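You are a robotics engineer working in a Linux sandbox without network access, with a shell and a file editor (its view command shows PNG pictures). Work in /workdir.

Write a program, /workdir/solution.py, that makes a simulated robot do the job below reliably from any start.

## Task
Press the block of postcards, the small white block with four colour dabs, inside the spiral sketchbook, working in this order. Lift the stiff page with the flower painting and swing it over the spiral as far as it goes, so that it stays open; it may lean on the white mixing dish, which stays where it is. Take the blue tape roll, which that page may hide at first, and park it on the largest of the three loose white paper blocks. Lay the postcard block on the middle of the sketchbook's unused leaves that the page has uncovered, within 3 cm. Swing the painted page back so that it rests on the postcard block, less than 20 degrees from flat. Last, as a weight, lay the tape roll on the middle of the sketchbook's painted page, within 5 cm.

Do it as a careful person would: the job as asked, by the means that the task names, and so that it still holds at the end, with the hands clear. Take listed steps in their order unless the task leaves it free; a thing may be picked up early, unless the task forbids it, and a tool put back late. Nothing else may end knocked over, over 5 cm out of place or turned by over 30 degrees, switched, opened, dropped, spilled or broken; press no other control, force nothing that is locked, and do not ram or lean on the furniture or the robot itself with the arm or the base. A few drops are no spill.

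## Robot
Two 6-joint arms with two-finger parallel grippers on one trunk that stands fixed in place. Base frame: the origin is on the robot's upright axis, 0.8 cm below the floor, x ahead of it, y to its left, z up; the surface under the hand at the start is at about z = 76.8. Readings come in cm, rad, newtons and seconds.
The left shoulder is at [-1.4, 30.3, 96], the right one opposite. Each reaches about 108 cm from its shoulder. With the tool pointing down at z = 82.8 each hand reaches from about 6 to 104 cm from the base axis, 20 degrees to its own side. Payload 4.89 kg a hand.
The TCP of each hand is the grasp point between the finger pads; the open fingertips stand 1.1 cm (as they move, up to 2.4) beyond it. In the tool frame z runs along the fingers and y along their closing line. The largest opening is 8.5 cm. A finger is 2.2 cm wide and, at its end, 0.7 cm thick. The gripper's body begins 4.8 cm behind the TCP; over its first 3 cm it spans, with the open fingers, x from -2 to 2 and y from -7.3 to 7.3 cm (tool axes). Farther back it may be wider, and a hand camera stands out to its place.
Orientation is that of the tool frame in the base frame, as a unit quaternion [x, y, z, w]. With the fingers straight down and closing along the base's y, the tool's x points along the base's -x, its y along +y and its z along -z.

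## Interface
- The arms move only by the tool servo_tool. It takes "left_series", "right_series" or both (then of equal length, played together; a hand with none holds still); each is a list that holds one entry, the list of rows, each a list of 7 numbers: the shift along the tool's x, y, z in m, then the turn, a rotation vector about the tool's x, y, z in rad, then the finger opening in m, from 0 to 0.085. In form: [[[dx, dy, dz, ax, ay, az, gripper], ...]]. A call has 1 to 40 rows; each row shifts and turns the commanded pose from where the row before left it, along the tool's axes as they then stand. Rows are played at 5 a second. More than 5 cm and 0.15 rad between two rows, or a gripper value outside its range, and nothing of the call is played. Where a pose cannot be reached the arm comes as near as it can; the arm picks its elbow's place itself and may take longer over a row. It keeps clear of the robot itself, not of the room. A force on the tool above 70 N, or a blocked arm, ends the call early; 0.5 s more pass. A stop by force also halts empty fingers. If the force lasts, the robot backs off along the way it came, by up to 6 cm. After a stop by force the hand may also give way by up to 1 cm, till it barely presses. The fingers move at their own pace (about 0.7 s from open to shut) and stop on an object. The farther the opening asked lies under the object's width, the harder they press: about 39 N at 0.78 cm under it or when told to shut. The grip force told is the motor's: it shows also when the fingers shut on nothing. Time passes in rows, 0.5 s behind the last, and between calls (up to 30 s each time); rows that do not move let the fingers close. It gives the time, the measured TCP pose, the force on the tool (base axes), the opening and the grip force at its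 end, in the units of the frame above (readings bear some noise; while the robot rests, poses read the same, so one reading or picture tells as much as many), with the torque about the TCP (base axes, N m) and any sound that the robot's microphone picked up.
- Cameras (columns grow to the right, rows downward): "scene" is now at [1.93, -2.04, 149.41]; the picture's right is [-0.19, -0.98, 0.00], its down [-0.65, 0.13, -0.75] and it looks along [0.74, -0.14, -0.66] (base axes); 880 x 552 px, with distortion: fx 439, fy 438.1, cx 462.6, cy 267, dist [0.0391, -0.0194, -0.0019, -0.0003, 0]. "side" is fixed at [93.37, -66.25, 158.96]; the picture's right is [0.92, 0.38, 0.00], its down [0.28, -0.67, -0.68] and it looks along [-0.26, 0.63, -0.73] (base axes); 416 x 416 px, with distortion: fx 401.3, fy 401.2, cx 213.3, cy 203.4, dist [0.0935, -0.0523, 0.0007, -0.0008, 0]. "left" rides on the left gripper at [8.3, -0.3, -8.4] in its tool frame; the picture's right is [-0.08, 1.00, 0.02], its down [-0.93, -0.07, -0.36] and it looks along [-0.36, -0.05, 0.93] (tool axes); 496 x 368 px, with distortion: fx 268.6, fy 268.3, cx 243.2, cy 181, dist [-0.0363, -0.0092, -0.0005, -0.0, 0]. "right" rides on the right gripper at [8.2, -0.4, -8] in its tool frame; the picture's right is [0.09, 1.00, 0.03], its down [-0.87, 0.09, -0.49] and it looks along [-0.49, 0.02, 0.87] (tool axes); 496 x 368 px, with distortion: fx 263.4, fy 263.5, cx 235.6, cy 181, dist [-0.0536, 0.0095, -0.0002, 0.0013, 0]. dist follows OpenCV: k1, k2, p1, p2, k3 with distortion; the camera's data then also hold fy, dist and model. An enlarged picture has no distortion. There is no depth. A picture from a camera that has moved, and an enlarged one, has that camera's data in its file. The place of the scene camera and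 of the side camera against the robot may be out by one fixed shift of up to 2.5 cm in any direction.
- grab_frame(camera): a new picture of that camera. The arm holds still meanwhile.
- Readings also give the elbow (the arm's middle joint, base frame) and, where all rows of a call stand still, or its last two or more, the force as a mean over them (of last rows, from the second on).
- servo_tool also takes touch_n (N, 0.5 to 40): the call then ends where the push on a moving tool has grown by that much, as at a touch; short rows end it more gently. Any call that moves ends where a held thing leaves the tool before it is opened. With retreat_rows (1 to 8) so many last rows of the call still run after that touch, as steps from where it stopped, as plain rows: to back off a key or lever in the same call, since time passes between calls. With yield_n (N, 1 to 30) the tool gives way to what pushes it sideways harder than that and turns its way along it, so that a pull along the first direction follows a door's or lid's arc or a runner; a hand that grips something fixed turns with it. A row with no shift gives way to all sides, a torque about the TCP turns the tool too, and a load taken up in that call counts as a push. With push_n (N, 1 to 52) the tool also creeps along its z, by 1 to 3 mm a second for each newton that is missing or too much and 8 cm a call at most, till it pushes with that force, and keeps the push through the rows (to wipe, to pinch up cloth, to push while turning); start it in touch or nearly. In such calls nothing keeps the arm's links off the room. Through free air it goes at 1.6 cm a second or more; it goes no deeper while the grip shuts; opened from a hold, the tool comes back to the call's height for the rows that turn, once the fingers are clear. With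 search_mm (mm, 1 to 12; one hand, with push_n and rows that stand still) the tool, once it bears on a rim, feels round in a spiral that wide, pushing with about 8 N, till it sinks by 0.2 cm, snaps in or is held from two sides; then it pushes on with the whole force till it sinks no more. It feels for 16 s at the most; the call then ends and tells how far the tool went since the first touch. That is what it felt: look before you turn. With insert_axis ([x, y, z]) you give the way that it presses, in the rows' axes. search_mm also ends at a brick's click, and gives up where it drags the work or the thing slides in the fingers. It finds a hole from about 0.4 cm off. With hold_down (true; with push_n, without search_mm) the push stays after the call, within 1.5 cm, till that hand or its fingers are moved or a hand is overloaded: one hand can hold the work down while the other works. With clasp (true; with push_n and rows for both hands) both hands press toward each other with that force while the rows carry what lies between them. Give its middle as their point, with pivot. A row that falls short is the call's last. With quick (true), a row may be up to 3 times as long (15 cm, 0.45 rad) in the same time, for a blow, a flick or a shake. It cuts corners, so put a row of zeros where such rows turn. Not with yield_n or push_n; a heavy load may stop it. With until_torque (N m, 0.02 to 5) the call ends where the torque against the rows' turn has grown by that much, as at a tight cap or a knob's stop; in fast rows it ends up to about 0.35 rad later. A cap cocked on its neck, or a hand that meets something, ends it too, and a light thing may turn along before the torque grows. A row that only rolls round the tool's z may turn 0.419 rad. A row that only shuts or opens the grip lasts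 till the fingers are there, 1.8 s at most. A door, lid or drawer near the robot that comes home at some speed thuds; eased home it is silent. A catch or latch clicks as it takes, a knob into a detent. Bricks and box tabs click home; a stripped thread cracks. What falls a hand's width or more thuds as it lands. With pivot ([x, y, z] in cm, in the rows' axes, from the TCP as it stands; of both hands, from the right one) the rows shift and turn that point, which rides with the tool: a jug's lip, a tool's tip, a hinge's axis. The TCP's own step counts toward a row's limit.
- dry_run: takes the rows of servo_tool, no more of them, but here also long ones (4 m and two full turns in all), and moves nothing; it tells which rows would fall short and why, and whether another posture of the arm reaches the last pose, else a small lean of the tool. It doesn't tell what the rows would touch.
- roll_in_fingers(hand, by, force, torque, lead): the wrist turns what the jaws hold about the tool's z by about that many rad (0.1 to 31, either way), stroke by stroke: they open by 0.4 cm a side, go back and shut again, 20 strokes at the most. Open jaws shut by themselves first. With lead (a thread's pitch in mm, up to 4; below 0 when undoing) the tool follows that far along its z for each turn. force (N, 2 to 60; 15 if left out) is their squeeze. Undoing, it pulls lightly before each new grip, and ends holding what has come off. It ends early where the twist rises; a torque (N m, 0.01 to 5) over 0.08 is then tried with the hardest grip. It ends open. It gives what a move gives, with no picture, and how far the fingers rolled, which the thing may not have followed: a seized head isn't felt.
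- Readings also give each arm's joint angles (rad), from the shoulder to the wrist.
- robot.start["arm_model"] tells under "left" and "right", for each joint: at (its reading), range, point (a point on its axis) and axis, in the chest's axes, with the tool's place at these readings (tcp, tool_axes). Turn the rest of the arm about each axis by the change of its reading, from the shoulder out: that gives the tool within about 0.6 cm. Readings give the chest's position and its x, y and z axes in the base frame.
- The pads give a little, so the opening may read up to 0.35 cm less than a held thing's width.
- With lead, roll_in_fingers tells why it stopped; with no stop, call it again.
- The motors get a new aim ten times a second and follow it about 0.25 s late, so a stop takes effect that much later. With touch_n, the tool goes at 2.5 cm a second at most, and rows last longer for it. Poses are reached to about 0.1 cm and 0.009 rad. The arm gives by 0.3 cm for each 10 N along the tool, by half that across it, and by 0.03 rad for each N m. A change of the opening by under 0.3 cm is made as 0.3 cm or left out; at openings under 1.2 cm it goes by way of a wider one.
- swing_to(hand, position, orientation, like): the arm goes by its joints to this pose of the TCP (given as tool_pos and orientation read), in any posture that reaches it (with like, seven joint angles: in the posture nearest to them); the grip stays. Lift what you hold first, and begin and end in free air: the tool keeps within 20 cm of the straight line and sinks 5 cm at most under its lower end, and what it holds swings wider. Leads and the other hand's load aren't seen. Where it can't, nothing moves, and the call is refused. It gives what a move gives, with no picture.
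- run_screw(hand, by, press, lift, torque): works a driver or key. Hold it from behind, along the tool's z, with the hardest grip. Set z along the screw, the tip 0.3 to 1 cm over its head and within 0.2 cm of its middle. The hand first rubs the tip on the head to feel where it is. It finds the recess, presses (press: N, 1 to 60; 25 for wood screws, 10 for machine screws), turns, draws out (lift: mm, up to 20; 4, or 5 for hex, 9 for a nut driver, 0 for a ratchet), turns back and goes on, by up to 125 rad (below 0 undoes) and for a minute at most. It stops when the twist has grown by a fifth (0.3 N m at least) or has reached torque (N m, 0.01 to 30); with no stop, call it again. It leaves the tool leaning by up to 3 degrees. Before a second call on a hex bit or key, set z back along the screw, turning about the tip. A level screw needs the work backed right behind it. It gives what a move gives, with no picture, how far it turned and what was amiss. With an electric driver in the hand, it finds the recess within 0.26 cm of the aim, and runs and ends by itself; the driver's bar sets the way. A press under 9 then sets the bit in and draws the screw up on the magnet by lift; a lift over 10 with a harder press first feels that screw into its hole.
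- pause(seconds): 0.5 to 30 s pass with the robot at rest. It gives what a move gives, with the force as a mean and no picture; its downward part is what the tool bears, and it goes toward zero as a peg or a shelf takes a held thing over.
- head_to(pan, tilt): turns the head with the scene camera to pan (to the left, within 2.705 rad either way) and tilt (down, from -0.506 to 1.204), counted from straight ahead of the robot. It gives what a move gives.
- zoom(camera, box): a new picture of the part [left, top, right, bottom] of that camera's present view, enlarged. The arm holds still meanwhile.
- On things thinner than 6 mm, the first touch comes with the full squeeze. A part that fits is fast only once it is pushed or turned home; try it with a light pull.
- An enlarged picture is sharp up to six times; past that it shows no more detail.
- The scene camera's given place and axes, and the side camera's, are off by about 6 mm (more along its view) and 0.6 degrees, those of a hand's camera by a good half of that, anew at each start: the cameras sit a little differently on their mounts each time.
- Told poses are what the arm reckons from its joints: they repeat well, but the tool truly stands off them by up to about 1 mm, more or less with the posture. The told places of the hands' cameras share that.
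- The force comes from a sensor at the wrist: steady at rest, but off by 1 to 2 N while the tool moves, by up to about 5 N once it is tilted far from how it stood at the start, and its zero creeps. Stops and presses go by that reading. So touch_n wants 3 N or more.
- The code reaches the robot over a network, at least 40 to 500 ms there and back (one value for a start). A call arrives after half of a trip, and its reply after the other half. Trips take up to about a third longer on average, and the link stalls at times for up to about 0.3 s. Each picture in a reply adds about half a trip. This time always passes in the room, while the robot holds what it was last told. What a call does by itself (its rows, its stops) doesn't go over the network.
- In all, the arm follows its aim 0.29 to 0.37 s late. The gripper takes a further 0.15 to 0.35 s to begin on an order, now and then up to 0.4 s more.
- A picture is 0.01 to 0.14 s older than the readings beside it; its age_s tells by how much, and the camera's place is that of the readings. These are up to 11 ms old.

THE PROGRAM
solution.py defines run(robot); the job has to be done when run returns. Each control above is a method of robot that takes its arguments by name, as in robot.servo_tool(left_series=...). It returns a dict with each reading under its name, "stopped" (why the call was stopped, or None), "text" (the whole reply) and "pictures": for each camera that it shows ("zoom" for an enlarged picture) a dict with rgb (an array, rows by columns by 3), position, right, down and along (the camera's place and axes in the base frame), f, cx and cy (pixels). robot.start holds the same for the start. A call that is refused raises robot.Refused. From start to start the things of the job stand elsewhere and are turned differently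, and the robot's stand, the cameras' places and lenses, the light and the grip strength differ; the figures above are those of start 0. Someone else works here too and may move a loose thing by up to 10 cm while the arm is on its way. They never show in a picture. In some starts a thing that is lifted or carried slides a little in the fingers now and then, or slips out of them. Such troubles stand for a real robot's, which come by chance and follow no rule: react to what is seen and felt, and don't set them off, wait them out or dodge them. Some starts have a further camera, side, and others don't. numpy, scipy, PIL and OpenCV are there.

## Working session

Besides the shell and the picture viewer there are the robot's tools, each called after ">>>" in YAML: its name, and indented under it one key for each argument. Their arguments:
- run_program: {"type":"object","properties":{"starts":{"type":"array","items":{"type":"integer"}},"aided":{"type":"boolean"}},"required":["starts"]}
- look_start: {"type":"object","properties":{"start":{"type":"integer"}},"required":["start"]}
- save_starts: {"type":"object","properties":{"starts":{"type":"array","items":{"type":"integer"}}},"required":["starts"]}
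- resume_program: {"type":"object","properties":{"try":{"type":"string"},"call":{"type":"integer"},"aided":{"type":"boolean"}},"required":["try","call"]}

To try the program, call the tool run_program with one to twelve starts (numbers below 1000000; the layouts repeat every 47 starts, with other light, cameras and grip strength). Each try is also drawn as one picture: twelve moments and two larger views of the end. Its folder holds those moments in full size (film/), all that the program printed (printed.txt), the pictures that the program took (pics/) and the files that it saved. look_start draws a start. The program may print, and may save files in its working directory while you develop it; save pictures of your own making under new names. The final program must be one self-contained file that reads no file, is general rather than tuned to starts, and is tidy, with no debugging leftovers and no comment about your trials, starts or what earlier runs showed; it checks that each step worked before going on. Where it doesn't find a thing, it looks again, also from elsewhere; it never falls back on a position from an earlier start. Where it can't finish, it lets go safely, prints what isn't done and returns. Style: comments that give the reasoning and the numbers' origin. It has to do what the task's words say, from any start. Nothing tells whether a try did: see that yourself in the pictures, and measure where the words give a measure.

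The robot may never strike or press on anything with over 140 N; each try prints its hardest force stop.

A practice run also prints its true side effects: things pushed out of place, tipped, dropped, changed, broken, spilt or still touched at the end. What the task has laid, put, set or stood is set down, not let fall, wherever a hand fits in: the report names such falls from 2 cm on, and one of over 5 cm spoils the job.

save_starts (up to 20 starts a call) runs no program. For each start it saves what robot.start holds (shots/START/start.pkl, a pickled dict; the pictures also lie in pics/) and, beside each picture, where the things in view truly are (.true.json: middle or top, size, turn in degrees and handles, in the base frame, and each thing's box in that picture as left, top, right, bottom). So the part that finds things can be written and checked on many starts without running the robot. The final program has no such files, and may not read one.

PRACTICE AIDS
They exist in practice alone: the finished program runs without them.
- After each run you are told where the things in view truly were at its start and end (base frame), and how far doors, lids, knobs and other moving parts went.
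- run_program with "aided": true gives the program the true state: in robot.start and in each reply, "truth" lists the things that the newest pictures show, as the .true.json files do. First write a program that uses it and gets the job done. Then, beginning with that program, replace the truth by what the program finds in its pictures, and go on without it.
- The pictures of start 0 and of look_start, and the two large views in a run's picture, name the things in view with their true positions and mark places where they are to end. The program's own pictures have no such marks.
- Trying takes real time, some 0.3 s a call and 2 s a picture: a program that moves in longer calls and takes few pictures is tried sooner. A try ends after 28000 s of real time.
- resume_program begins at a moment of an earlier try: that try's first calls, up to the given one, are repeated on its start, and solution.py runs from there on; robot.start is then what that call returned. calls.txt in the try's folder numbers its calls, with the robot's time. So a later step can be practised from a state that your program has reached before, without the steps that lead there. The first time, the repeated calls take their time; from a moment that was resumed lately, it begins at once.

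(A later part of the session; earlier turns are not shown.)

>>> run_program:
  starts: [200,204,208,212,216,218,221,227,229,233,237,242]

```text
start 200: the program ran to its end; ended at 255 s after 99 calls; force stops 0; side effects: none; picture: runs/036_start200/film.png
truly, at the start (base frame, cm): painted page middle [91.6, 1.5, 82.1], turned to 28.2 degrees (shut 0.0, open 180.0); masking tape middle [91.5, 0.9, 78.1], turned -86.0 degrees; large paper block middle [65.6, 23.1, 76.6], turned -170.0 degrees; postcard block middle [61.1, -10.9, 76.5], turned -86.0 degrees; sketchbook middle [91.7, 0.5, 77.0], turned -85.0 degrees
truly, at the end (base frame, cm): painted page middle [92.0, 0.3, 78.6], turned to 8.9 degrees (shut 0.0, open 180.0); masking tape middle [91.1, -0.1, 80.0], turned -71.0 degrees; large paper block middle [65.6, 23.1, 76.6], turned -170.0 degrees; postcard block middle [91.3, 0.7, 77.3], turned -83.0 degrees; sketchbook middle [92.0, 0.5, 77.0], turned -85.0 degrees
truly, parts that move: painted page turns from 0 (shut) to 180 (open) degrees: 28.2 at the start, 8.8 to 157.3 on the way, 8.9 at the end; sketchbook cover turns from 0 (shut) to 180 (open) degrees: 180 at the start, 180 to 180 on the way, 180 at the end
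The postcard block is pressed in the sketchbook, under the tape roll.

start 204: the program ran to its end; ended at 268 s after 108 calls; force stops 0; side effects: none; picture: runs/036_start204/film.png
truly, at the start (base frame, cm): painted page middle [97.9, -3.6, 81.2], turned to 28.2 degrees (shut 0.0, open 180.0); masking tape middle [97.7, -4.2, 77.2], turned -88.0 degrees; large paper block middle [62.1, 12.0, 75.7], turned 135.0 degrees; postcard block middle [56.6, -10.0, 75.6], turned -88.0 degrees; sketchbook middle [98.0, -4.6, 76.1], turned -87.0 degrees
truly, at the end (base frame, cm): painted page middle [98.2, -4.8, 77.8], turned to 8.9 degrees (shut 0.0, open 180.0); masking tape middle [97.2, -5.2, 79.1], turned -77.0 degrees; large paper block middle [62.1, 12.0, 75.7], turned 135.0 degrees; postcard block middle [97.4, -4.2, 76.4], turned -87.0 degrees; sketchbook middle [98.2, -4.6, 76.1], turned -87.0 degrees
truly, parts that move: painted page turns from 0 (shut) to 180 (open) degrees: 28.2 at the start, 8.9 to 157.9 on the way, 8.9 at the end; sketchbook cover turns from 0 (shut) to 180 (open) degrees: 180 at the start, 180 to 180 on the way, 180 at the end
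Once more, because the tape roll is not in the fingers.
The postcard block is pressed in the sketchbook, under the tape roll.

start 208: the program ran to its end; ended at 286 s after 99 calls; force stops 0; side effects: none; picture: runs/036_start208/film.png
truly, at the start (base frame, cm): painted page middle [95.7, -18.8, 81.7], turned to 28.2 degrees (shut 0.0, open 180.0); masking tape middle [95.4, -19.3, 77.7], turned -96.0 degrees; large paper block middle [60.0, 2.4, 76.2], turned 106.0 degrees; postcard block middle [66.5, -28.3, 76.1], turned -96.0 degrees; sketchbook middle [95.6, -19.8, 76.6], turned -95.0 degrees
truly, at the end (base frame, cm): painted page middle [95.7, -20.1, 78.1], turned to 8.1 degrees (shut 0.0, open 180.0); masking tape middle [95.2, -20.5, 79.5], turned -91.0 degrees; large paper block middle [60.0, 2.4, 76.2], turned 106.0 degrees; postcard block middle [95.3, -19.9, 76.9], turned -95.0 degrees; sketchbook middle [95.7, -19.8, 76.6], turned -95.0 degrees
truly, parts that move: painted page turns from 0 (shut) to 180 (open) degrees: 28.2 at the start, 8.1 to 158.2 on the way, 8.1 at the end; sketchbook cover turns from 0 (shut) to 180 (open) degrees: 180 at the start, 180 to 180 on the way, 180 at the end
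The postcard block is pressed in the sketchbook, under the tape roll.

start 212: the program ran to its end; ended at 289 s after 106 calls; force stops 0; side effects: none; picture: runs/036_start212/film.png
truly, at the start (base frame, cm): painted page middle [92.8, -20.1, 81.3], turned to 28.2 degrees (shut 0.0, open 180.0); masking tape middle [92.6, -20.6, 77.3], turned -95.0 degrees; large paper block middle [62.5, -2.6, 75.8], turned 2.0 degrees; postcard block middle [66.2, -27.1, 75.6], turned -95.0 degrees; sketchbook middle [92.7, -21.1, 76.2], turned -95.0 degrees
truly, at the end (base frame, cm): painted page middle [93.0, -21.4, 77.6], turned to 8.0 degrees (shut 0.0, open 180.0); masking tape middle [92.4, -21.5, 78.9], turned -84.0 degrees; large paper block middle [62.5, -2.6, 75.8], turned 2.0 degrees; postcard block middle [92.7, -21.2, 76.4], turned -95.0 degrees; sketchbook middle [93.0, -21.1, 76.2], turned -94.0 degrees
truly, parts that move: painted page turns from 0 (shut) to 180 (open) degrees: 28.2 at the start, 8 to 160.1 on the way, 8 at the end; sketchbook cover turns from 0 (shut) to 180 (open) degrees: 180 at the start, 180 to 180 on the way, 180 at the end
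The postcard block is pressed in the sketchbook, under the tape roll.

start 216: the program ran to its end; ended at 263 s after 99 calls; force stops 0; side effects: none; picture: runs/036_start216/film.png
truly, at the start (base frame, cm): painted page middle [95.9, -3.6, 81.5], turned to 28.2 degrees (shut 0.0, open 180.0); masking tape middle [95.7, -4.1, 77.5], turned -87.0 degrees; large paper block middle [59.0, 17.7, 76.0], turned -179.0 degrees; postcard block middle [60.0, -7.4, 75.9], turned -87.0 degrees; sketchbook middle [96.0, -4.6, 76.4], turned -86.0 degrees
truly, at the end (base frame, cm): painted page middle [96.2, -4.7, 78.0], turned to 8.8 degrees (shut 0.0, open 180.0); masking tape middle [96.1, -4.3, 79.2], turned -91.0 degrees; large paper block middle [59.0, 17.7, 76.0], turned -179.0 degrees; postcard block middle [96.4, -4.2, 76.7], turned -86.0 degrees; sketchbook middle [96.2, -4.5, 76.4], turned -86.0 degrees
truly, parts that move: painted page turns from 0 (shut) to 180 (open) degrees: 28.2 at the start, 8.7 to 159.3 on the way, 8.8 at the end; sketchbook cover turns from 0 (shut) to 180 (open) degrees: 180 at the start, 180 to 180 on the way, 180 at the end
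The postcard block is pressed in the sketchbook, under the tape roll.

start 218: the program ran to its end; ended at 263 s after 106 calls; force stops 0; side effects: none; picture: runs/036_start218/film.png
truly, at the start (base frame, cm): painted page middle [92.7, -13.6, 82.1], turned to 28.2 degrees (shut 0.0, open 180.0); masking tape middle [92.5, -14.2, 78.1], turned -91.0 degrees; large paper block middle [63.0, -4.4, 76.5], turned 105.0 degrees; postcard block middle [64.9, -23.2, 76.4], turned -91.0 degrees; sketchbook middle [92.7, -14.7, 76.9], turned -90.0 degrees
truly, at the end (base frame, cm): painted page middle [92.9, -14.9, 78.4], turned to 8.2 degrees (shut 0.0, open 180.0); masking tape middle [92.5, -14.8, 79.7], turned -85.0 degrees; large paper block middle [63.0, -4.4, 76.5], turned 105.0 degrees; postcard block middle [92.2, -14.7, 77.2], turned -90.0 degrees; sketchbook middle [92.9, -14.7, 76.9], turned -90.0 degrees
truly, parts that move: painted page turns from 0 (shut) to 180 (open) degrees: 28.2 at the start, 8.1 to 161.1 on the way, 8.2 at the end; sketchbook cover turns from 0 (shut) to 180 (open) degrees: 180 at the start, 180 to 180 on the way, 180 at the end
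The postcard block is pressed in the sketchbook, under the tape roll.

start 221: the program ran to its end; ended at 319 s after 119 calls; force stops 0; side effects: none; picture: runs/036_start221/film.png
truly, at the start (base frame, cm): painted page middle [98.7, -2.3, 82.6], turned to 28.2 degrees (shut 0.0, open 180.0); masking tape middle [98.6, -2.9, 78.6], turned -86.0 degrees; large paper block middle [71.3, 12.5, 77.1], turned -176.0 degrees; postcard block middle [74.3, -7.0, 77.0], turned -86.0 degrees; sketchbook middle [98.8, -3.3, 77.5], turned -85.0 degrees; ochre yellow paint pan middle [85.2, -26.9, 77.4], turned -87.0 degrees; forest green paint pan middle [85.4, -31.4, 77.4], turned -87.0 degrees; crimson paint pan middle [85.0, -22.5, 77.4], turned -87.0 degrees; white paint pan middle [85.7, -35.8, 77.4], turned -87.0 degrees
truly, at the end (base frame, cm): painted page middle [99.1, -3.5, 79.0], turned to 8.1 degrees (shut 0.0, open 180.0); masking tape middle [99.1, -3.2, 80.2], turned -97.0 degrees; large paper block middle [71.3, 12.5, 77.1], turned -176.0 degrees; postcard block middle [98.8, -3.5, 77.8], turned -85.0 degrees; sketchbook middle [99.1, -3.3, 77.5], turned -85.0 degrees
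truly, parts that move: painted page turns from 0 (shut) to 180 (open) degrees: 28.2 at the start, 8 to 157.7 on the way, 8.1 at the end; sketchbook cover turns from 0 (shut) to 180 (open) degrees: 180 at the start, 180 to 180 on the way, 180 at the end
Once more, because the right hand was stopped (stopped in row 5 (right hand): the held thing left the tool; the commanded pose is now the measured one).
The postcard block is pressed in the sketchbook, under the tape roll.

start 227: the program ran to its end; ended at 338 s after 120 calls; force stops 0; side effects: none; picture: runs/036_start227/film.png
truly, at the start (base frame, cm): painted page middle [99.2, -0.7, 82.3], turned to 28.2 degrees (shut 0.0, open 180.0); masking tape middle [99.0, -1.3, 78.3], turned -87.0 degrees; large paper block middle [69.6, 12.2, 76.8], turned -114.0 degrees; postcard block middle [64.7, -13.5, 76.6], turned -87.0 degrees; sketchbook middle [99.2, -1.7, 77.2], turned -86.0 degrees
truly, at the end (base frame, cm): painted page middle [99.5, -2.0, 78.7], turned to 8.3 degrees (shut 0.0, open 180.0); masking tape middle [99.2, -2.2, 80.0], turned -78.0 degrees; large paper block middle [69.6, 12.2, 76.8], turned -114.0 degrees; postcard block middle [99.0, -1.7, 77.4], turned -86.0 degrees; sketchbook middle [99.5, -1.7, 77.2], turned -86.0 degrees
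truly, parts that move: painted page turns from 0 (shut) to 180 (open) degrees: 28.2 at the start, 8.3 to 157.9 on the way, 8.3 at the end; sketchbook cover turns from 0 (shut) to 180 (open) degrees: 180 at the start, 180 to 180 on the way, 180 at the end
Once more, because the tape roll is not in the fingers.
The postcard block is pressed in the sketchbook, under the tape roll.

start 229: the program ran to its end; ended at 262 s after 101 calls; force stops 0; side effects: none; picture: runs/036_start229/film.png
truly, at the start (base frame, cm): painted page middle [98.2, -17.4, 82.8], turned to 28.2 degrees (shut 0.0, open 180.0); masking tape middle [98.0, -17.9, 78.8], turned -91.0 degrees; large paper block middle [60.3, -3.3, 77.3], turned 136.0 degrees; postcard block middle [63.9, -26.8, 77.1], turned -91.0 degrees; sketchbook middle [98.2, -18.4, 77.7], turned -90.0 degrees
truly, at the end (base frame, cm): painted page middle [98.4, -18.7, 79.1], turned to 7.8 degrees (shut 0.0, open 180.0); masking tape middle [97.6, -19.1, 80.4], turned -78.0 degrees; large paper block middle [60.3, -3.3, 77.3], turned 136.0 degrees; postcard block middle [97.3, -18.7, 77.9], turned -90.0 degrees; sketchbook middle [98.4, -18.4, 77.7], turned -90.0 degrees
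truly, parts that move: painted page turns from 0 (shut) to 180 (open) degrees: 28.2 at the start, 7.8 to 158 on the way, 7.8 at the end; sketchbook cover turns from 0 (shut) to 180 (open) degrees: 180 at the start, 180 to 180 on the way, 180 at the end
The postcard block is pressed in the sketchbook, under the tape roll.

start 233: the program ran to its end; ended at 244 s after 92 calls; force stops 0; side effects: none; picture: runs/036_start233/film.png
truly, at the start (base frame, cm): painted page middle [95.3, -21.0, 82.8], turned to 28.2 degrees (shut 0.0, open 180.0); masking tape middle [95.1, -21.5, 78.8], turned -95.0 degrees; large paper block middle [69.2, 9.3, 77.3], turned -162.0 degrees; postcard block middle [54.6, -20.5, 77.1], turned -95.0 degrees; sketchbook middle [95.2, -22.0, 77.6], turned -94.0 degrees
truly, at the end (base frame, cm): painted page middle [95.7, -22.3, 79.1], turned to 8.1 degrees (shut 0.0, open 180.0); masking tape middle [96.1, -22.3, 80.4], turned -101.0 degrees; large paper block middle [69.2, 9.3, 77.3], turned -162.0 degrees; postcard block middle [96.0, -22.1, 77.9], turned -94.0 degrees; sketchbook middle [95.7, -22.0, 77.6], turned -94.0 degrees
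truly, parts that move: painted page turns from 0 (shut) to 180 (open) degrees: 28.2 at the start, 8.1 to 158.6 on the way, 8.1 at the end; sketchbook cover turns from 0 (shut) to 180 (open) degrees: 180 at the start, 180 to 180 on the way, 180 at the end
The postcard block is pressed in the sketchbook, under the tape roll.

start 237: the program ran to its end; ended at 276 s after 101 calls; force stops 0; side effects: none; picture: runs/036_start237/film.png
truly, at the start (base frame, cm): painted page middle [94.1, -0.8, 81.6], turned to 28.2 degrees (shut 0.0, open 180.0); masking tape middle [94.0, -1.4, 77.6], turned -84.0 degrees; large paper block middle [62.0, 22.7, 76.1], turned -122.0 degrees; postcard block middle [58.3, -11.2, 75.9], turned -84.0 degrees; sketchbook middle [94.3, -1.8, 76.4], turned -83.0 degrees
truly, at the end (base frame, cm): painted page middle [94.5, -2.0, 77.9], turned to 7.7 degrees (shut 0.0, open 180.0); masking tape middle [94.3, -1.9, 79.1], turned -82.0 degrees; large paper block middle [62.0, 22.7, 76.1], turned -122.0 degrees; postcard block middle [94.3, -2.2, 76.7], turned -83.0 degrees; sketchbook middle [94.5, -1.8, 76.4], turned -83.0 degrees
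truly, parts that move: painted page turns from 0 (shut) to 180 (open) degrees: 28.2 at the start, 7.7 to 156.4 on the way, 7.7 at the end; sketchbook cover turns from 0 (shut) to 180 (open) degrees: 180 at the start, 180 to 180 on the way, 180 at the end
The postcard block is pressed in the sketchbook, under the tape roll.

start 242: the program ran to its end; ended at 301 s after 99 calls; force stops 0; side effects: none; picture: runs/036_start242/film.png
truly, at the start (base frame, cm): painted page middle [93.3, -14.1, 81.5], turned to 28.2 degrees (shut 0.0, open 180.0); masking tape middle [93.1, -14.6, 77.5], turned -94.0 degrees; large paper block middle [59.0, 15.8, 75.9], turned 26.0 degrees; postcard block middle [59.9, -18.5, 75.8], turned -94.0 degrees; sketchbook middle [93.2, -15.1, 76.3], turned -93.0 degrees
truly, at the end (base frame, cm): painted page middle [93.7, -15.4, 77.7], turned to 7.5 degrees (shut 0.0, open 180.0); masking tape middle [94.2, -15.4, 79.0], turned -102.0 degrees; large paper block middle [59.0, 15.8, 75.9], turned 26.0 degrees; postcard block middle [93.5, -15.7, 76.6], turned -93.0 degrees; sketchbook middle [93.7, -15.1, 76.3], turned -93.0 degrees
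truly, parts that move: painted page turns from 0 (shut) to 180 (open) degrees: 28.2 at the start, 7.4 to 161.8 on the way, 7.5 at the end; sketchbook cover turns from 0 (shut) to 180 (open) degrees: 180 at the start, 180 to 180 on the way, 180 at the end
The postcard block is pressed in the sketchbook, under the tape roll.
```

```bash
cd /workdir && ls runs | tail -30 && ls runs/036_start221 && cat runs/036_start221/printed.txt && cat runs/036_start221/calls.txt | cut -c1-220 | head -150
```

```text
031_start30
031_start39
031_start41
032_start1000
032_start28
032_start30
032_start41
033_start15
033_start38
033_start40
033_start43
034_start15
034_start30
034_start40
034_start44
035_start40
035_start44
035_start45
036_start200
036_start204
036_start208
036_start212
036_start216
036_start218
036_start221
036_start227
036_start229
036_start233
036_start237
036_start242
calls.txt
film
film.png
pics
printed.txt
solution.py
Once more, because the right hand was stopped (stopped in row 5 (right hand): the held thing left the tool; the commanded pose is now the measured one).
The postcard block is pressed in the sketchbook, under the tape roll.
1 2.8 s servo_tool
2 5.5 s servo_tool
3 6.8 s head_to
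4 7.1 s zoom
5 20.4 s servo_tool
6 20.7 s grab_frame
7 24.1 s servo_tool
8 28.0 s servo_tool
9 30.7 s servo_tool
10 31.0 s grab_frame
11 34.5 s servo_tool
12 34.7 s grab_frame
13 40.6 s servo_tool
14 45.9 s servo_tool
15 64.4 s servo_tool
16 67.5 s servo_tool
17 71.8 s servo_tool
18 76.7 s servo_tool
19 76.9 s grab_frame
20 81.0 s servo_tool
21 81.2 s grab_frame
22 83.0 s servo_tool
23 87.3 s servo_tool
24 88.4 s servo_tool
25 90.1 s servo_tool
26 91.6 s servo_tool
27 93.3 s servo_tool
28 95.2 s servo_tool
29 97.3 s servo_tool
30 97.6 s grab_frame
31 99.8 s servo_tool
32 100.1 s grab_frame
33 101.9 s servo_tool
34 106.0 s servo_tool
35 107.1 s servo_tool
36 108.8 s servo_tool
37 110.3 s servo_tool
38 114.1 s servo_tool
39 117.5 s servo_tool
40 119.0 s servo_tool
41 120.5 s servo_tool
42 123.0 s servo_tool
43 123.3 s grab_frame
44 126.0 s servo_tool
45 126.3 s grab_frame
46 129.7 s servo_tool
47 129.9 s grab_frame
48 133.6 s servo_tool
49 133.9 s grab_frame
50 137.5 s servo_tool
51 137.7 s grab_frame
52 140.3 s servo_tool
53 140.5 s grab_frame
54 143.1 s servo_tool
55 143.3 s grab_frame
56 145.6 s servo_tool
57 148.9 s servo_tool
58 149.1 s grab_frame
59 155.2 s servo_tool
60 157.1 s servo_tool
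61 159.0 s servo_tool
62 159.2 s grab_frame
63 161.5 s servo_tool
64 164.7 s servo_tool
65 164.9 s grab_frame
66 169.0 s servo_tool
67 170.9 s servo_tool
68 173.5 s servo_tool
69 173.7 s grab_frame
70 175.9 s servo_tool
71 179.3 s servo_tool
72 179.5 s grab_frame
73 181.8 s servo_tool
74 183.7 s servo_tool
75 185.6 s servo_tool
76 185.9 s grab_frame
77 189.1 s servo_tool
78 194.0 s swing_to
79 196.3 s servo_tool
80 196.5 s grab_frame
81 198.4 s servo_tool
82 204.3 s servo_tool
83 206.0 s servo_tool
84 214.9 s servo_tool
85 218.8 s servo_tool
86 220.1 s servo_tool
87 222.1 s servo_tool
88 225.8 s servo_tool
89 229.8 s servo_tool
90 234.6 s swing_to
91 237.5 s servo_tool
92 237.8 s grab_frame
93 241.4 s servo_tool
94 241.7 s grab_frame
95 245.1 s servo_tool
96 245.3 s grab_frame
97 250.2 s servo_tool
98 270.2 s servo_tool
99 273.3 s servo_tool
100 277.4 s servo_tool
101 277.7 s grab_frame
102 280.1 s servo_tool
103 280.4 s grab_frame
104 283.7 s servo_tool
105 283.9 s grab_frame
106 286.6 s servo_tool
107 290.7 s servo_tool
108 291.9 s servo_tool
109 294.2 s servo_tool
110 295.9 s servo_tool
111 300.1 s servo_tool
112 303.2 s servo_tool
113 304.9 s servo_tool
114 306.5 s servo_tool
115 309.8 s servo_tool
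116 310.0 s grab_frame
117 313.7 s servo_tool
118 313.9 s grab_frame
119 319.4 s servo_tool
```

```bash
cd /workdir && cat solution.py | head -480
```

```text
"""Press the postcard block inside the spiral sketchbook.

The page is turned lying loosely between the open jaws, so that its hinge is never forced.  The tape
roll is taken by its wall.  The postcard block is wider than the jaws open and would buckle if it were
squeezed edge to edge, so it is slid part way over the table's edge and pinched by its faces.

Lengths are in cm and angles in degrees.  In a thing's own frame u points away from the robot, v to
the left and w up.
"""
from collections import namedtuple
from contextlib import suppress
from itertools import product

import cv2
import numpy as np
from scipy.spatial.transform import Rotation

# The things' measured sizes.  Their places and the table's height are found anew each time.
POSTCARD = (14.8, 10.5, 0.8)        # an A6 block: length, width, thickness
LARGE_BLOCK = (21.0, 14.8, 1.1)     # an A5 block; its size tells it from the other two
DABS = [(5.4, 3.5), (5.5, 1.3), (5.4, -0.9), (5.4, -3.2)]   # (u, v) from the postcard block's middle
TAPE_RADIUS, TAPE_WALL, TAPE_HEIGHT = 5.6, 1.8, 2.5
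COVER = (28.7, 22.5)                # each half of the open sketchbook: along and across the spiral
PAGE_LENGTH = 28.0
LEAF_MIDDLE = 11.0                  # from the hinge to the middle of a leaf
COVER_TOP, HINGE, LEAVES_TOP, SPIRAL_MIDDLE = 0.2, 0.6, 0.8, 1.3    # heights over the table
PAGE_OFFSET = 0.3                   # the page's plane passes this far over its hinge
TABLE_ABOUT = 76.5                  # the robot's working height; it only aims the first looks
WORK_MIDDLE = 76.0                  # how far ahead the middle of the table's reachable part lies

# The gripper: how far the fingertips stand beyond the TCP at these openings.
TIP_OPENINGS, TIP_REACHES = (0.0, 2.2, 4.5, 6.5, 8.5), (2.4, 2.4, 2.2, 1.8, 1.1)
WIDE = 8.5
CRUISE = 16.0       # the TCP's height over the table on its way: the propped page stands 11 cm high
INSET = 2.9         # at the table's edge the postcard block's middle stays this far in, safe from tipping
PINCH = -4.2        # the lower fingertip's place along that block, from its middle: 1.3 cm off the table

# The arm's two postures, as rough joint angles in rad.  With level fingers the wrist has to be flipped,
# so that its joints stand over the hand and not in the table.
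HANGING = (0.3, 0.3, 0.0, 1.4, 1.5, 1.57, 0.3)
LEVEL = (0.1, 0.5, 0.0, 1.8, 0.7, -1.57, 1.6)
ELBOW_RANGE = (0.3, 2.6)    # straighter leaves no reach to spare; more folded, the wrist meets the shoulder

U_AXIS, V_AXIS, UP = np.eye(3)
Pose = namedtuple("Pose", "position axes opening")


class Mishap(Exception):
    """An attempt went wrong and may be repeated; the message tells how."""


class GiveUp(Exception):
    """The job cannot be finished; the message tells why."""


# ---------------------------------------------------------------------------------------- geometry

def turn(axis, degrees):
    return Rotation.from_rotvec(np.radians(degrees) * np.asarray(axis)).as_matrix()


def wrap(degrees, period=360.0):
    return (degrees + period / 2) % period - period / 2


def apart(a, b):
    """Distance of two points as seen from above."""
    return float(np.hypot(a[0] - b[0], a[1] - b[1]))


def polyline(corners):
    """Points all along the straight lines from corner to corner."""
    return np.vstack([np.linspace(a, b, 20) for a, b in zip(corners, corners[1:])])


def attitude(heading, tilt=0.0, roll=0.0):
    """Tool axes: fingers down, tilted toward the heading, then rolled about themselves."""
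    return turn(UP, heading) @ turn(V_AXIS, -tilt) @ np.diag([-1.0, 1.0, -1.0]) @ turn(UP, roll)


def tip_pose(point, axes, opening, finger=0.0):
    """The pose that puts a pad's end (finger = +1 or -1 along the tool's y; 0 between them) on a point."""
    tip = [0.0, finger * opening / 2, np.interp(opening, TIP_OPENINGS, TIP_REACHES)]
    return Pose(point - axes @ tip, axes, opening)


def shifted(pose, by):
    return pose._replace(position=pose.position + by)


class Frame:
    """A thing's place: origin, heading, and the slope with which its right side rises."""

    def __init__(self, origin, heading=0.0, slope=0.0):
        self.origin = np.array(origin, float)
        self.heading = heading
        self.slope = slope
        self.axes = turn(UP, heading) @ turn(U_AXIS, -slope)

    def point(self, u, v, w=0.0):
        return self.origin + self.axes @ [u, v, w]

    def local(self, points):
        return (points - self.origin) @ self.axes

    def outline(self, size):
        """Points all round a block of this size."""
        steps = np.linspace(-0.5, 0.5, 21)
        return np.array([self.point(a * size[0], b * size[1])
                         for t in steps for a, b in ((t, -0.5), (t, 0.5), (-0.5, t), (0.5, t))])

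    def gap(self, size, points):
        """How far the nearest point lies outside a block of this size; below 0 it is inside."""
        over = np.abs(self.local(np.atleast_2d(points))[:, :2]) - np.array(size[:2]) / 2
        return float(np.min(np.linalg.norm(np.maximum(over, 0), axis=1) + np.minimum(over.max(axis=1), 0)))


# ------------------------------------------------------------------------------------------ seeing

class View:
    """A picture, as layers that depend little on the light and on the camera's colour cast."""

    def __init__(self, picture, hidden=()):
        self.camera = picture
        rgb = picture["rgb"].astype(np.float32) + 12.0      # the offset calms the grain in the dark
        grey = rgb.mean(axis=2)
        # Paper and table fill the brighter half of a picture: that is white.
        red, green, blue = np.moveaxis(rgb / np.median(rgb[grey >= np.median(grey)], axis=0), 2, 0)
        seen = np.ones(grey.shape, np.uint8)
        for corners in hidden:
            cv2.fillConvexPoly(seen, cv2.convexHull(self.project(corners).astype(np.int32)), 0)
        paint = np.log(np.maximum(red, green) / blue)       # yellow, green and red all lack blue
        tape = (blue > 1.5 * red) & (blue > 1.2 * green)
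        self.layers = np.dstack([np.log(grey), paint, tape, seen]).astype(np.float32)

    def project(self, points):
        """Pixels of points in the base frame; those far outside the view get a pixel off the picture."""
        camera = self.camera
        rays = points - camera["position"]
        depth = np.maximum(rays @ camera["along"], 0.1)
        x, y = (np.clip(rays @ camera[axis] / depth, -1.6, 1.6) for axis in ("right", "down"))
        k1, k2, p1, p2 = camera.get("dist", np.zeros(4))[:4]
        r2 = x * x + y * y
        radial = 1 + k1 * r2 + k2 * r2 * r2
        column = camera["cx"] + camera["f"] * (x * radial + 2 * p1 * x * y + p2 * (r2 + 2 * x * x))
        row = camera["cy"] + camera.get("fy", camera["f"]) * (y * radial + 2 * p2 * x * y + p1 * (r2 + 2 * y * y))
        return np.stack([column, row], axis=-1).astype(np.float32)

    def sample(self, points):
        """The layers (log brightness, paint, tape, seen) at a grid of points."""
        return cv2.split(cv2.remap(self.layers, self.project(points), None, cv2.INTER_LINEAR))


class Plan:
    """A view redrawn to scale on a frame's plane, rows along u and columns along v."""

    def __init__(self, view, frame, half, cell):
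        self.cell = cell
        ticks = np.arange(-int(half / cell), int(half / cell) + 1) * cell
        self.u, self.v = np.meshgrid(ticks, ticks, indexing="ij")
        self.points = frame.origin + self.u[..., None] * frame.axes[:, 0] + self.v[..., None] * frame.axes[:, 1]
        self.bright, self.paint, self.tape, self.seen = view.sample(self.points)
        self.by_tape = self.mean(self.tape * self.seen, 4.0, 4.0) > 0.05
        eye = frame.local(view.camera["position"])
        self.lean = -eye[:2] / eye[2]       # a point 1 cm over the plane is drawn this far off

    def at(self, layer, u, v):
        """For each cell, the layer's value (u, v) further on."""
        move = np.float32([[1, 0, -v / self.cell], [0, 1, -u / self.cell]])
        return cv2.warpAffine(layer, move, layer.shape[::-1])

    def mean(self, layer, length, width):
        """For each cell, the layer's mean over a box round it."""
        return cv2.blur(layer, tuple(2 * int(abs(side) / self.cell / 2) + 1 for side in (width, length)))

    def evidence(self, contrast, clear):
        """Contrast squashed to -1..1, so that one black line cannot outvote three faint ones."""
        return contrast / (np.abs(contrast) + clear) * (self.mean(self.seen, 2.0, 2.0) > 0.99)

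    def rim(self, out, length):
        """Evidence for a block's side that faces this way: its contact shadow lies just outside the top face."""
        along = np.abs(out[::-1])
        bright = self.mean(self.bright, *(2.0 * along))
        drop = self.at(bright, *(-0.25 * out)) - self.at(bright, *(0.25 * out))
        # An overexposed picture keeps little of the shadow, but none of the grain either.
        grain = np.median(np.abs(drop[::4, ::4])[self.seen[::4, ::4] >= self.seen[::4, ::4].max()])
        evidence = self.evidence(drop, 0.005 + 3 * min(grain, 0.005))
        evidence[self.by_tape] = 0.4        # the roll may hide the rim: half the benefit of the doubt
        return self.mean(evidence, *(length * along))

    def dark_line(self, middle, extent, width):
        """Evidence for a line that is darker than both its sides."""
        along = np.sign(extent)
        across = along[::-1] * (width / 2 + 0.4)
        bright = self.mean(self.bright, *(2.0 * along + 0.6 * width * along[::-1]))
        depth = np.minimum(self.at(bright, *across), self.at(bright, *-across)) - bright
        return self.at(self.mean(self.evidence(np.maximum(depth, 0), 0.1), *extent), *middle)


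def outline_score(plan, size):
    """A rim on all four sides of a block, give or take 5 % of its size."""
    size = np.array(size[:2])
    outs = np.array([(1, 0), (-1, 0), (0, 1), (0, -1)])
    rims = [plan.rim(out, np.abs(out[::-1]) @ size - 1) for out in outs]
    best = -1.0
    for scale in np.linspace(0.95, 1.05, 5):
        sides = [plan.at(rim, *(out * size * scale / 2)) for rim, out in zip(rims, outs)]
        best = np.maximum(best, 0.7 * np.mean(sides, axis=0) + 0.3 * np.min(sides, axis=0))
    return best


def marks(plan):
    """Where the plan shows anything but blank paper."""
    return np.float32((np.abs(plan.paint) > 0.25) | (plan.mean(plan.bright, 2.0, 2.0) - plan.bright > 0.1))


def large_score(plan):
    """The block's outline, and a top that is blank but for the tape roll."""
    marked = marks(plan) * ~plan.by_tape
    return outline_score(plan, LARGE_BLOCK) - 2.0 * plan.mean(marked, LARGE_BLOCK[0] - 2, LARGE_BLOCK[1] - 2)


def postcard_score(plan):
    """The block's outline, a blank middle, and four spots of paint with bare paper before and behind them."""
    paint = plan.mean(plan.paint, 0.7, 0.9)
    spot = plan.evidence(paint - np.maximum(plan.at(paint, 1.1, 0), plan.at(paint, -1.1, 0)), 0.15)
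    dabs = [plan.at(spot, *dab) for dab in DABS]
    return (0.5 * outline_score(plan, POSTCARD) + 0.25 * (np.mean(dabs, axis=0) + np.min(dabs, axis=0))
            - plan.mean(marks(plan), 6.0, 8.0))


def book_score(plan):
    """The covers' dark near edge, the spiral square to it, the outer edges, and no paint on the left."""
    length, width = COVER
    near = [plan.dark_line((-length / 2, sign * width / 2), (0, width - 1), 0.3) for sign in (-1, 1)]
    outer = [plan.dark_line((0, sign * (width - 0.3)), (length - 1, 0), 0.6) for sign in (-1, 1)]
    spiral = plan.dark_line(plan.lean * (SPIRAL_MIDDLE - COVER_TOP), (length - 2, 0), 1.7)
    painted = plan.at(plan.mean(np.float32(plan.paint > 0.3), length - 4, width - 4), 0, width / 2)
    return 0.2 * sum(near) + 0.1 * sum(outer) + 0.4 * spiral - painted


def tape_score(plan):
    """The share of the roll's outline that is blue, less the blue in its hole and round it."""
    ticks = np.arange(-int(10 / plan.cell), int(10 / plan.cell) + 1) * plan.cell
    u, v = np.meshgrid(ticks, ticks, indexing="ij")
    # The plan lies on the roll's top; lower parts of the outer wall are drawn nearer to the camera.
    radius = np.min([np.hypot(u + down * plan.lean[0], v + down * plan.lean[1])
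                     for down in np.linspace(0, TAPE_HEIGHT, 6)], axis=0)
    scores = []
    for scale in (1.0, 1.06, 1.12):         # propped on something, it is nearer and looks larger
        hole = np.hypot(u, v) < scale * (TAPE_RADIUS - TAPE_WALL + 0.3)     # with the card core
        ring = (radius < scale * TAPE_RADIUS) & ~hole
        kernel = np.float32((2.0 * ring - (radius < scale * TAPE_RADIUS + 1.5)) / ring.sum())
        scores.append(cv2.filter2D(plan.tape * plan.seen, -1, kernel, borderType=cv2.BORDER_CONSTANT))
    return np.max(scores, axis=0)


# score: the pattern; radius: its extent; top: its height over what the thing lies on;
# headings: those to try; enough: the score, out of 1, from which the thing counts as seen;
# distance: the least from which it fits into the hand's picture beside the fingers.
Kind = namedtuple("Kind", "name score radius top headings enough distance")
BOOK = Kind("sketchbook", book_score, 25, COVER_TOP, range(-30, 31, 2), 0.3, 50)
CARDS = Kind("postcard block", postcard_score, 10, POSTCARD[2], range(-180, 180, 5), 0.4, 26)
LARGE = Kind("large paper block", large_score, 14, LARGE_BLOCK[2], range(-90, 90, 2), 0.5, 38)
TAPE = Kind("tape roll", tape_score, 10, TAPE_HEIGHT, range(0, 1), 0.4, 24)


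def best_match(view, kind, origin, reach, headings, cell, book):
    best = (-np.inf, None)
    for heading in headings:
        frame = Frame(origin, heading)
        plan = Plan(view, frame, reach + kind.radius, cell)
        scores = np.where(np.hypot(plan.u, plan.v) <= reach, kind.score(plan), -1.0)
        if book:
            u, v, _ = np.moveaxis(book.local(plan.points), 2, 0)
            scores[(u > -COVER[0] / 2 - 4) & (np.abs(v) < COVER[1] + 6)] = -1.0
        peak = np.unravel_index(np.argmax(scores), scores.shape)
        if scores[peak] > best[0]:
            best = (scores[peak], Frame(frame.point(plan.u[peak], plan.v[peak]), heading))
    return best


def find(view, kind, near, reach, book=None):
    """The frame of a thing within reach of a point of the surface that it lies on, or None.

    Given the sketchbook's frame, places on the book and behind it are left out.
    """
    _, frame = best_match(view, kind, near + kind.top * UP, reach, kind.headings, 0.25, book)
    finer = frame.heading + kind.headings.step * np.linspace(-1, 1, 13)
    score, frame = best_match(view, kind, frame.origin, 1.5, finer, 0.1, book)
    return Frame(frame.origin - kind.top * UP, frame.heading) if score >= kind.enough else None


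def dabs_show(view, cards):
    """Whether, of the dabs that the fingers leave in sight, most lie where they were seen before."""
    around = [(0, 0), (0.5, 0), (-0.5, 0), (0, 0.5), (0, -0.5)]
    points = np.array([[cards.point(u + du, v + dv, POSTCARD[2]) for du, dv in around] for u, v in DABS])
    _, paint, _, seen = view.sample(points)
    return 2 * np.sum((paint * seen).max(axis=1) > 0.35) >= np.sum(seen[:, 0])


def find_table_edge(view, near, reach):
    """The frame on the line, about square to near's u, where the bright top ends over the floor, or None."""
    best = (0.4, None)
    for heading in near.heading + np.arange(-10, 10.1, 0.5):
        frame = Frame(near.origin, heading)
        plan = Plan(view, frame, max(reach + 5, 20), 0.2)
        step = plan.at(plan.bright, 0.3, 0) - plan.at(plan.bright, -0.3, 0)
        # A mere dark line on the table is bright again 3 cm further on.
        lasting = (plan.at(plan.bright, 1.5, 0) - plan.at(plan.bright, -3, 0)) * plan.at(plan.seen, -3, 0)
        evidence = plan.evidence(np.minimum(step, lasting), 0.15)
        scores = evidence[:, np.abs(plan.v[0]) < 18].mean(axis=1) * (np.abs(plan.u[:, 0]) <= reach)
        if scores.max() > best[0]:
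            best = (scores.max(), Frame(frame.point(plan.u[np.argmax(scores), 0], 0), heading))
    return best[1]


def page_frame(book, angle):
    """The page's plane at this angle from shut; the page reaches from the origin toward -v."""
    hinge = Frame(book.point(0, 0, HINGE), book.heading, angle)
    return Frame(hinge.point(0, 0, PAGE_OFFSET), book.heading, angle)


def find_page_angle(view, book):
    """The page's angle from shut, by its near edge standing bright over its own shadow, or None."""
    plan = Plan(view, Frame(book.point(2, -LEAF_MIDDLE, LEAVES_TOP), book.heading), 9, 0.2)
    painting_shows = np.mean(plan.paint > 0.45) > 0.03      # the flowers cover a tenth, the four dabs a hundredth
    # The last degrees at either end are left out: there the covers' own edge would answer.
    angles = np.arange(4, 80, 0.5) if painting_shows else np.arange(100, 174, 0.5)
    radii = np.arange(3, 18, 0.5)
    best = (0.3, None)
    for angle in angles:
        page = page_frame(book, angle)
        for edge in -PAGE_LENGTH / 2 + np.array([-0.3, -0.15, 0, 0.15, 0.3]):
            points = np.array([[page.point(edge + side, -radius) for radius in radii] for side in (0.25, -0.25)])
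            bright, _, _, seen = view.sample(points)
            drop = bright[0] - bright[1]
            score = np.mean(drop / (np.abs(drop) + 0.1) * seen.min(axis=0))
            if score > best[0]:
                best = (score, float(angle))
    return best[1]



# ------------------------------------------------------------------------------------------ moving

class Arm:
    """One arm: its readings, its reach, its camera, and moves that are given in the base frame."""

    JOINTS = [0, 1, 3, 4, 5, 6]     # the model lists seven, of which the third is locked

    def __init__(self, robot, hand):
        self.robot, self.hand = robot, hand
        self.model = {key: np.array(value) for key, value in robot.start["arm_model"][hand].items()}
        self.chest = np.array(robot.start["chest position"])
        self.shoulder = self.chest + self.model["point"][0]
        # At rest the hand hangs before its shoulder, out of the other arm's way and the head's view.
        self.rest = Pose(self.shoulder * [1, 1.15, 1] + [34, 0, 18], attitude(0), WIDE)
        self.read(robot.start)
        self.asked = WIDE
        self.level = False          # whether the wrist is flipped for work with level fingers
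        self.eye = (robot.start["pictures"][hand]["position"] - self.position) @ self.axes

    def read(self, reply):
        self.position = np.array(reply[f"{self.hand}_tool_pos"])
        self.axes = Rotation.from_quat(reply[f"{self.hand}_orientation"]).as_matrix()
        self.opening = reply[f"{self.hand}_opening"]
        return reply

    @property
    def pose(self):
        return Pose(self.position, self.axes, self.asked)

    @property
    def tips(self):
        return self.position + self.axes[:, 2] * np.interp(self.opening, TIP_OPENINGS, TIP_REACHES)

    def forward(self, angles):
        """The tool's position and axes at these joint angles, and a point and direction of each joint."""
        model = self.model
        turned, moved = np.eye(3), self.chest
        points, directions = [], []
        for joint in self.JOINTS:
            points.append(turned @ model["point"][joint] + moved)
            directions.append(turned @ model["axis"][joint])
            step = turn(directions[-1], np.degrees(angles[joint] - model["at"][joint]))
            turned, moved = step @ turned, step @ (moved - points[-1]) + points[-1]
        return turned @ model["tcp"] + moved, turned @ model["tool_axes"].T, np.array(points), np.array(directions)

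    def solve(self, pose, posture):
        """Joint angles near a posture that reach the pose (damped least squares), or None."""
        angles = np.array(posture)
        lever = 30.0                # weighs a turn in rad against a shift in cm
        for _ in range(60):
            position, axes, points, directions = self.forward(angles)
            error = np.r_[pose.position - position, lever * Rotation.from_matrix(pose.axes @ axes.T).as_rotvec()]
            if np.linalg.norm(error) < 0.05:
                return angles if ELBOW_RANGE[0] < angles[3] < ELBOW_RANGE[1] else None
            jacobian = np.vstack([np.cross(directions, position - points).T, lever * directions.T])
            step = jacobian.T @ np.linalg.solve(jacobian @ jacobian.T + np.eye(6), error)
            angles[self.JOINTS] += step * min(1.0, 0.3 / np.abs(step).max())
            angles = np.clip(angles, *self.model["range"].T)
        return None

    def reaches(self, poses, posture=HANGING):
        return all(self.solve(pose, posture) is not None for pose in poses)

    def attitudes(self, point):
        """Tool axes for work at a point, from straight down to tilted outward, which reaches further."""
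        x, y, _ = point - self.shoulder
        return [attitude(0)] + [attitude(np.degrees(np.arctan2(y, x)), tilt) for tilt in (15, 25, 35, 45)]

    def easiest(self, point, poses_at):
        """The first of those tool axes with which all of poses_at(axes) are in reach, or None."""
        return next((axes for axes in self.attitudes(point) if self.reaches(poses_at(axes))), None)

    def move(self, *poses, step=4.0, **options):
        """Go straight from pose to pose in rows of at most `step` cm.  Returns why it stopped, or None."""
        position, axes, rows = self.position, self.axes, []
        for pose in poses:
            shift = pose.position - position
            twist = Rotation.from_matrix(axes.T @ pose.axes).as_rotvec()
            count = int(max(np.linalg.norm(shift) / step, np.linalg.norm(twist) / 0.12)) + 1
            for _ in range(count):
                rows.append(np.r_[shift @ axes / count / 100, twist / count, pose.opening / 100].tolist())
                axes = axes @ Rotation.from_rotvec(twist / count).as_matrix()
            position = pose.position
        self.asked = poses[-1].opening
        for first in range(0, len(rows), 40):
            series = {f"{self.hand}_series": [rows[first:first + 40]]}
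            stopped = self.read(self.robot.servo_tool(**series, **options))["stopped"]
            if stopped:
                return stopped
        return None

    def go(self, *poses, **options):
        """A move that has to arrive."""
        stopped = self.move(*poses, **options)
        if stopped:
            raise Mishap(f"the {self.hand} hand was stopped ({stopped})")
        if np.linalg.norm(poses[-1].position - self.position) > 1.5:
            raise Mishap(f"the {self.hand} hand fell short")

    def travel(self, pose, height):
        """Go to a pose, crossing the table no lower than this height."""
        over = [shifted(end, max(height - end.position[2], 0) * UP) for end in (self.pose, pose)]
        self.go(*over, pose)

    def feel_down(self, depth):
        """Sink until something is touched, by `depth` at most.  Returns whether it was."""
        return bool(self.move(shifted(self.pose, -depth * UP), step=0.25, touch_n=4))

    def hover(self, point, shift, opening):
        """Bring the fingertips to a point, from which they are to go on by this shift."""
        axes = self.easiest(point, lambda tool: [tip_pose(end, tool, opening) for end in (point, point + shift)])
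        if axes is None:
            raise GiveUp("the work is out of reach")
        self.go(tip_pose(point, axes, opening))

    def touch(self, spot, shift, opening):
        """Set both fingertips on a spot, ready to drag it by this shift."""
        self.hover(spot + 2.5 * UP, shift, opening)
        if not self.feel_down(4.0):
            raise Mishap("the fingers felt nothing")

    def drag(self, shift):
        """Slide what the fingertips stand on.  It creeps back a little, so it falls short and never overshoots."""
        still = [self.pose] * 4         # while the push builds up
        self.go(*still, shifted(self.pose, shift), step=0.7, push_n=9, insert_axis=(-UP @ self.axes).tolist())
        self.move(shifted(self.pose, 2.0 * UP), step=0.5)

    def grip(self, opening):
        self.move(self.pose._replace(opening=opening))

    def flip(self, level):
        """Change the wrist's posture, high over the table and in front of the shoulder."""
        if level == self.level:
            return
        place = self.shoulder * [1, 0.5, 1] + [52, 0, 14]
        hanging, lying = (Pose(place, axes, self.asked) for axes in (attitude(0), attitude(0, 70, -90)))
```

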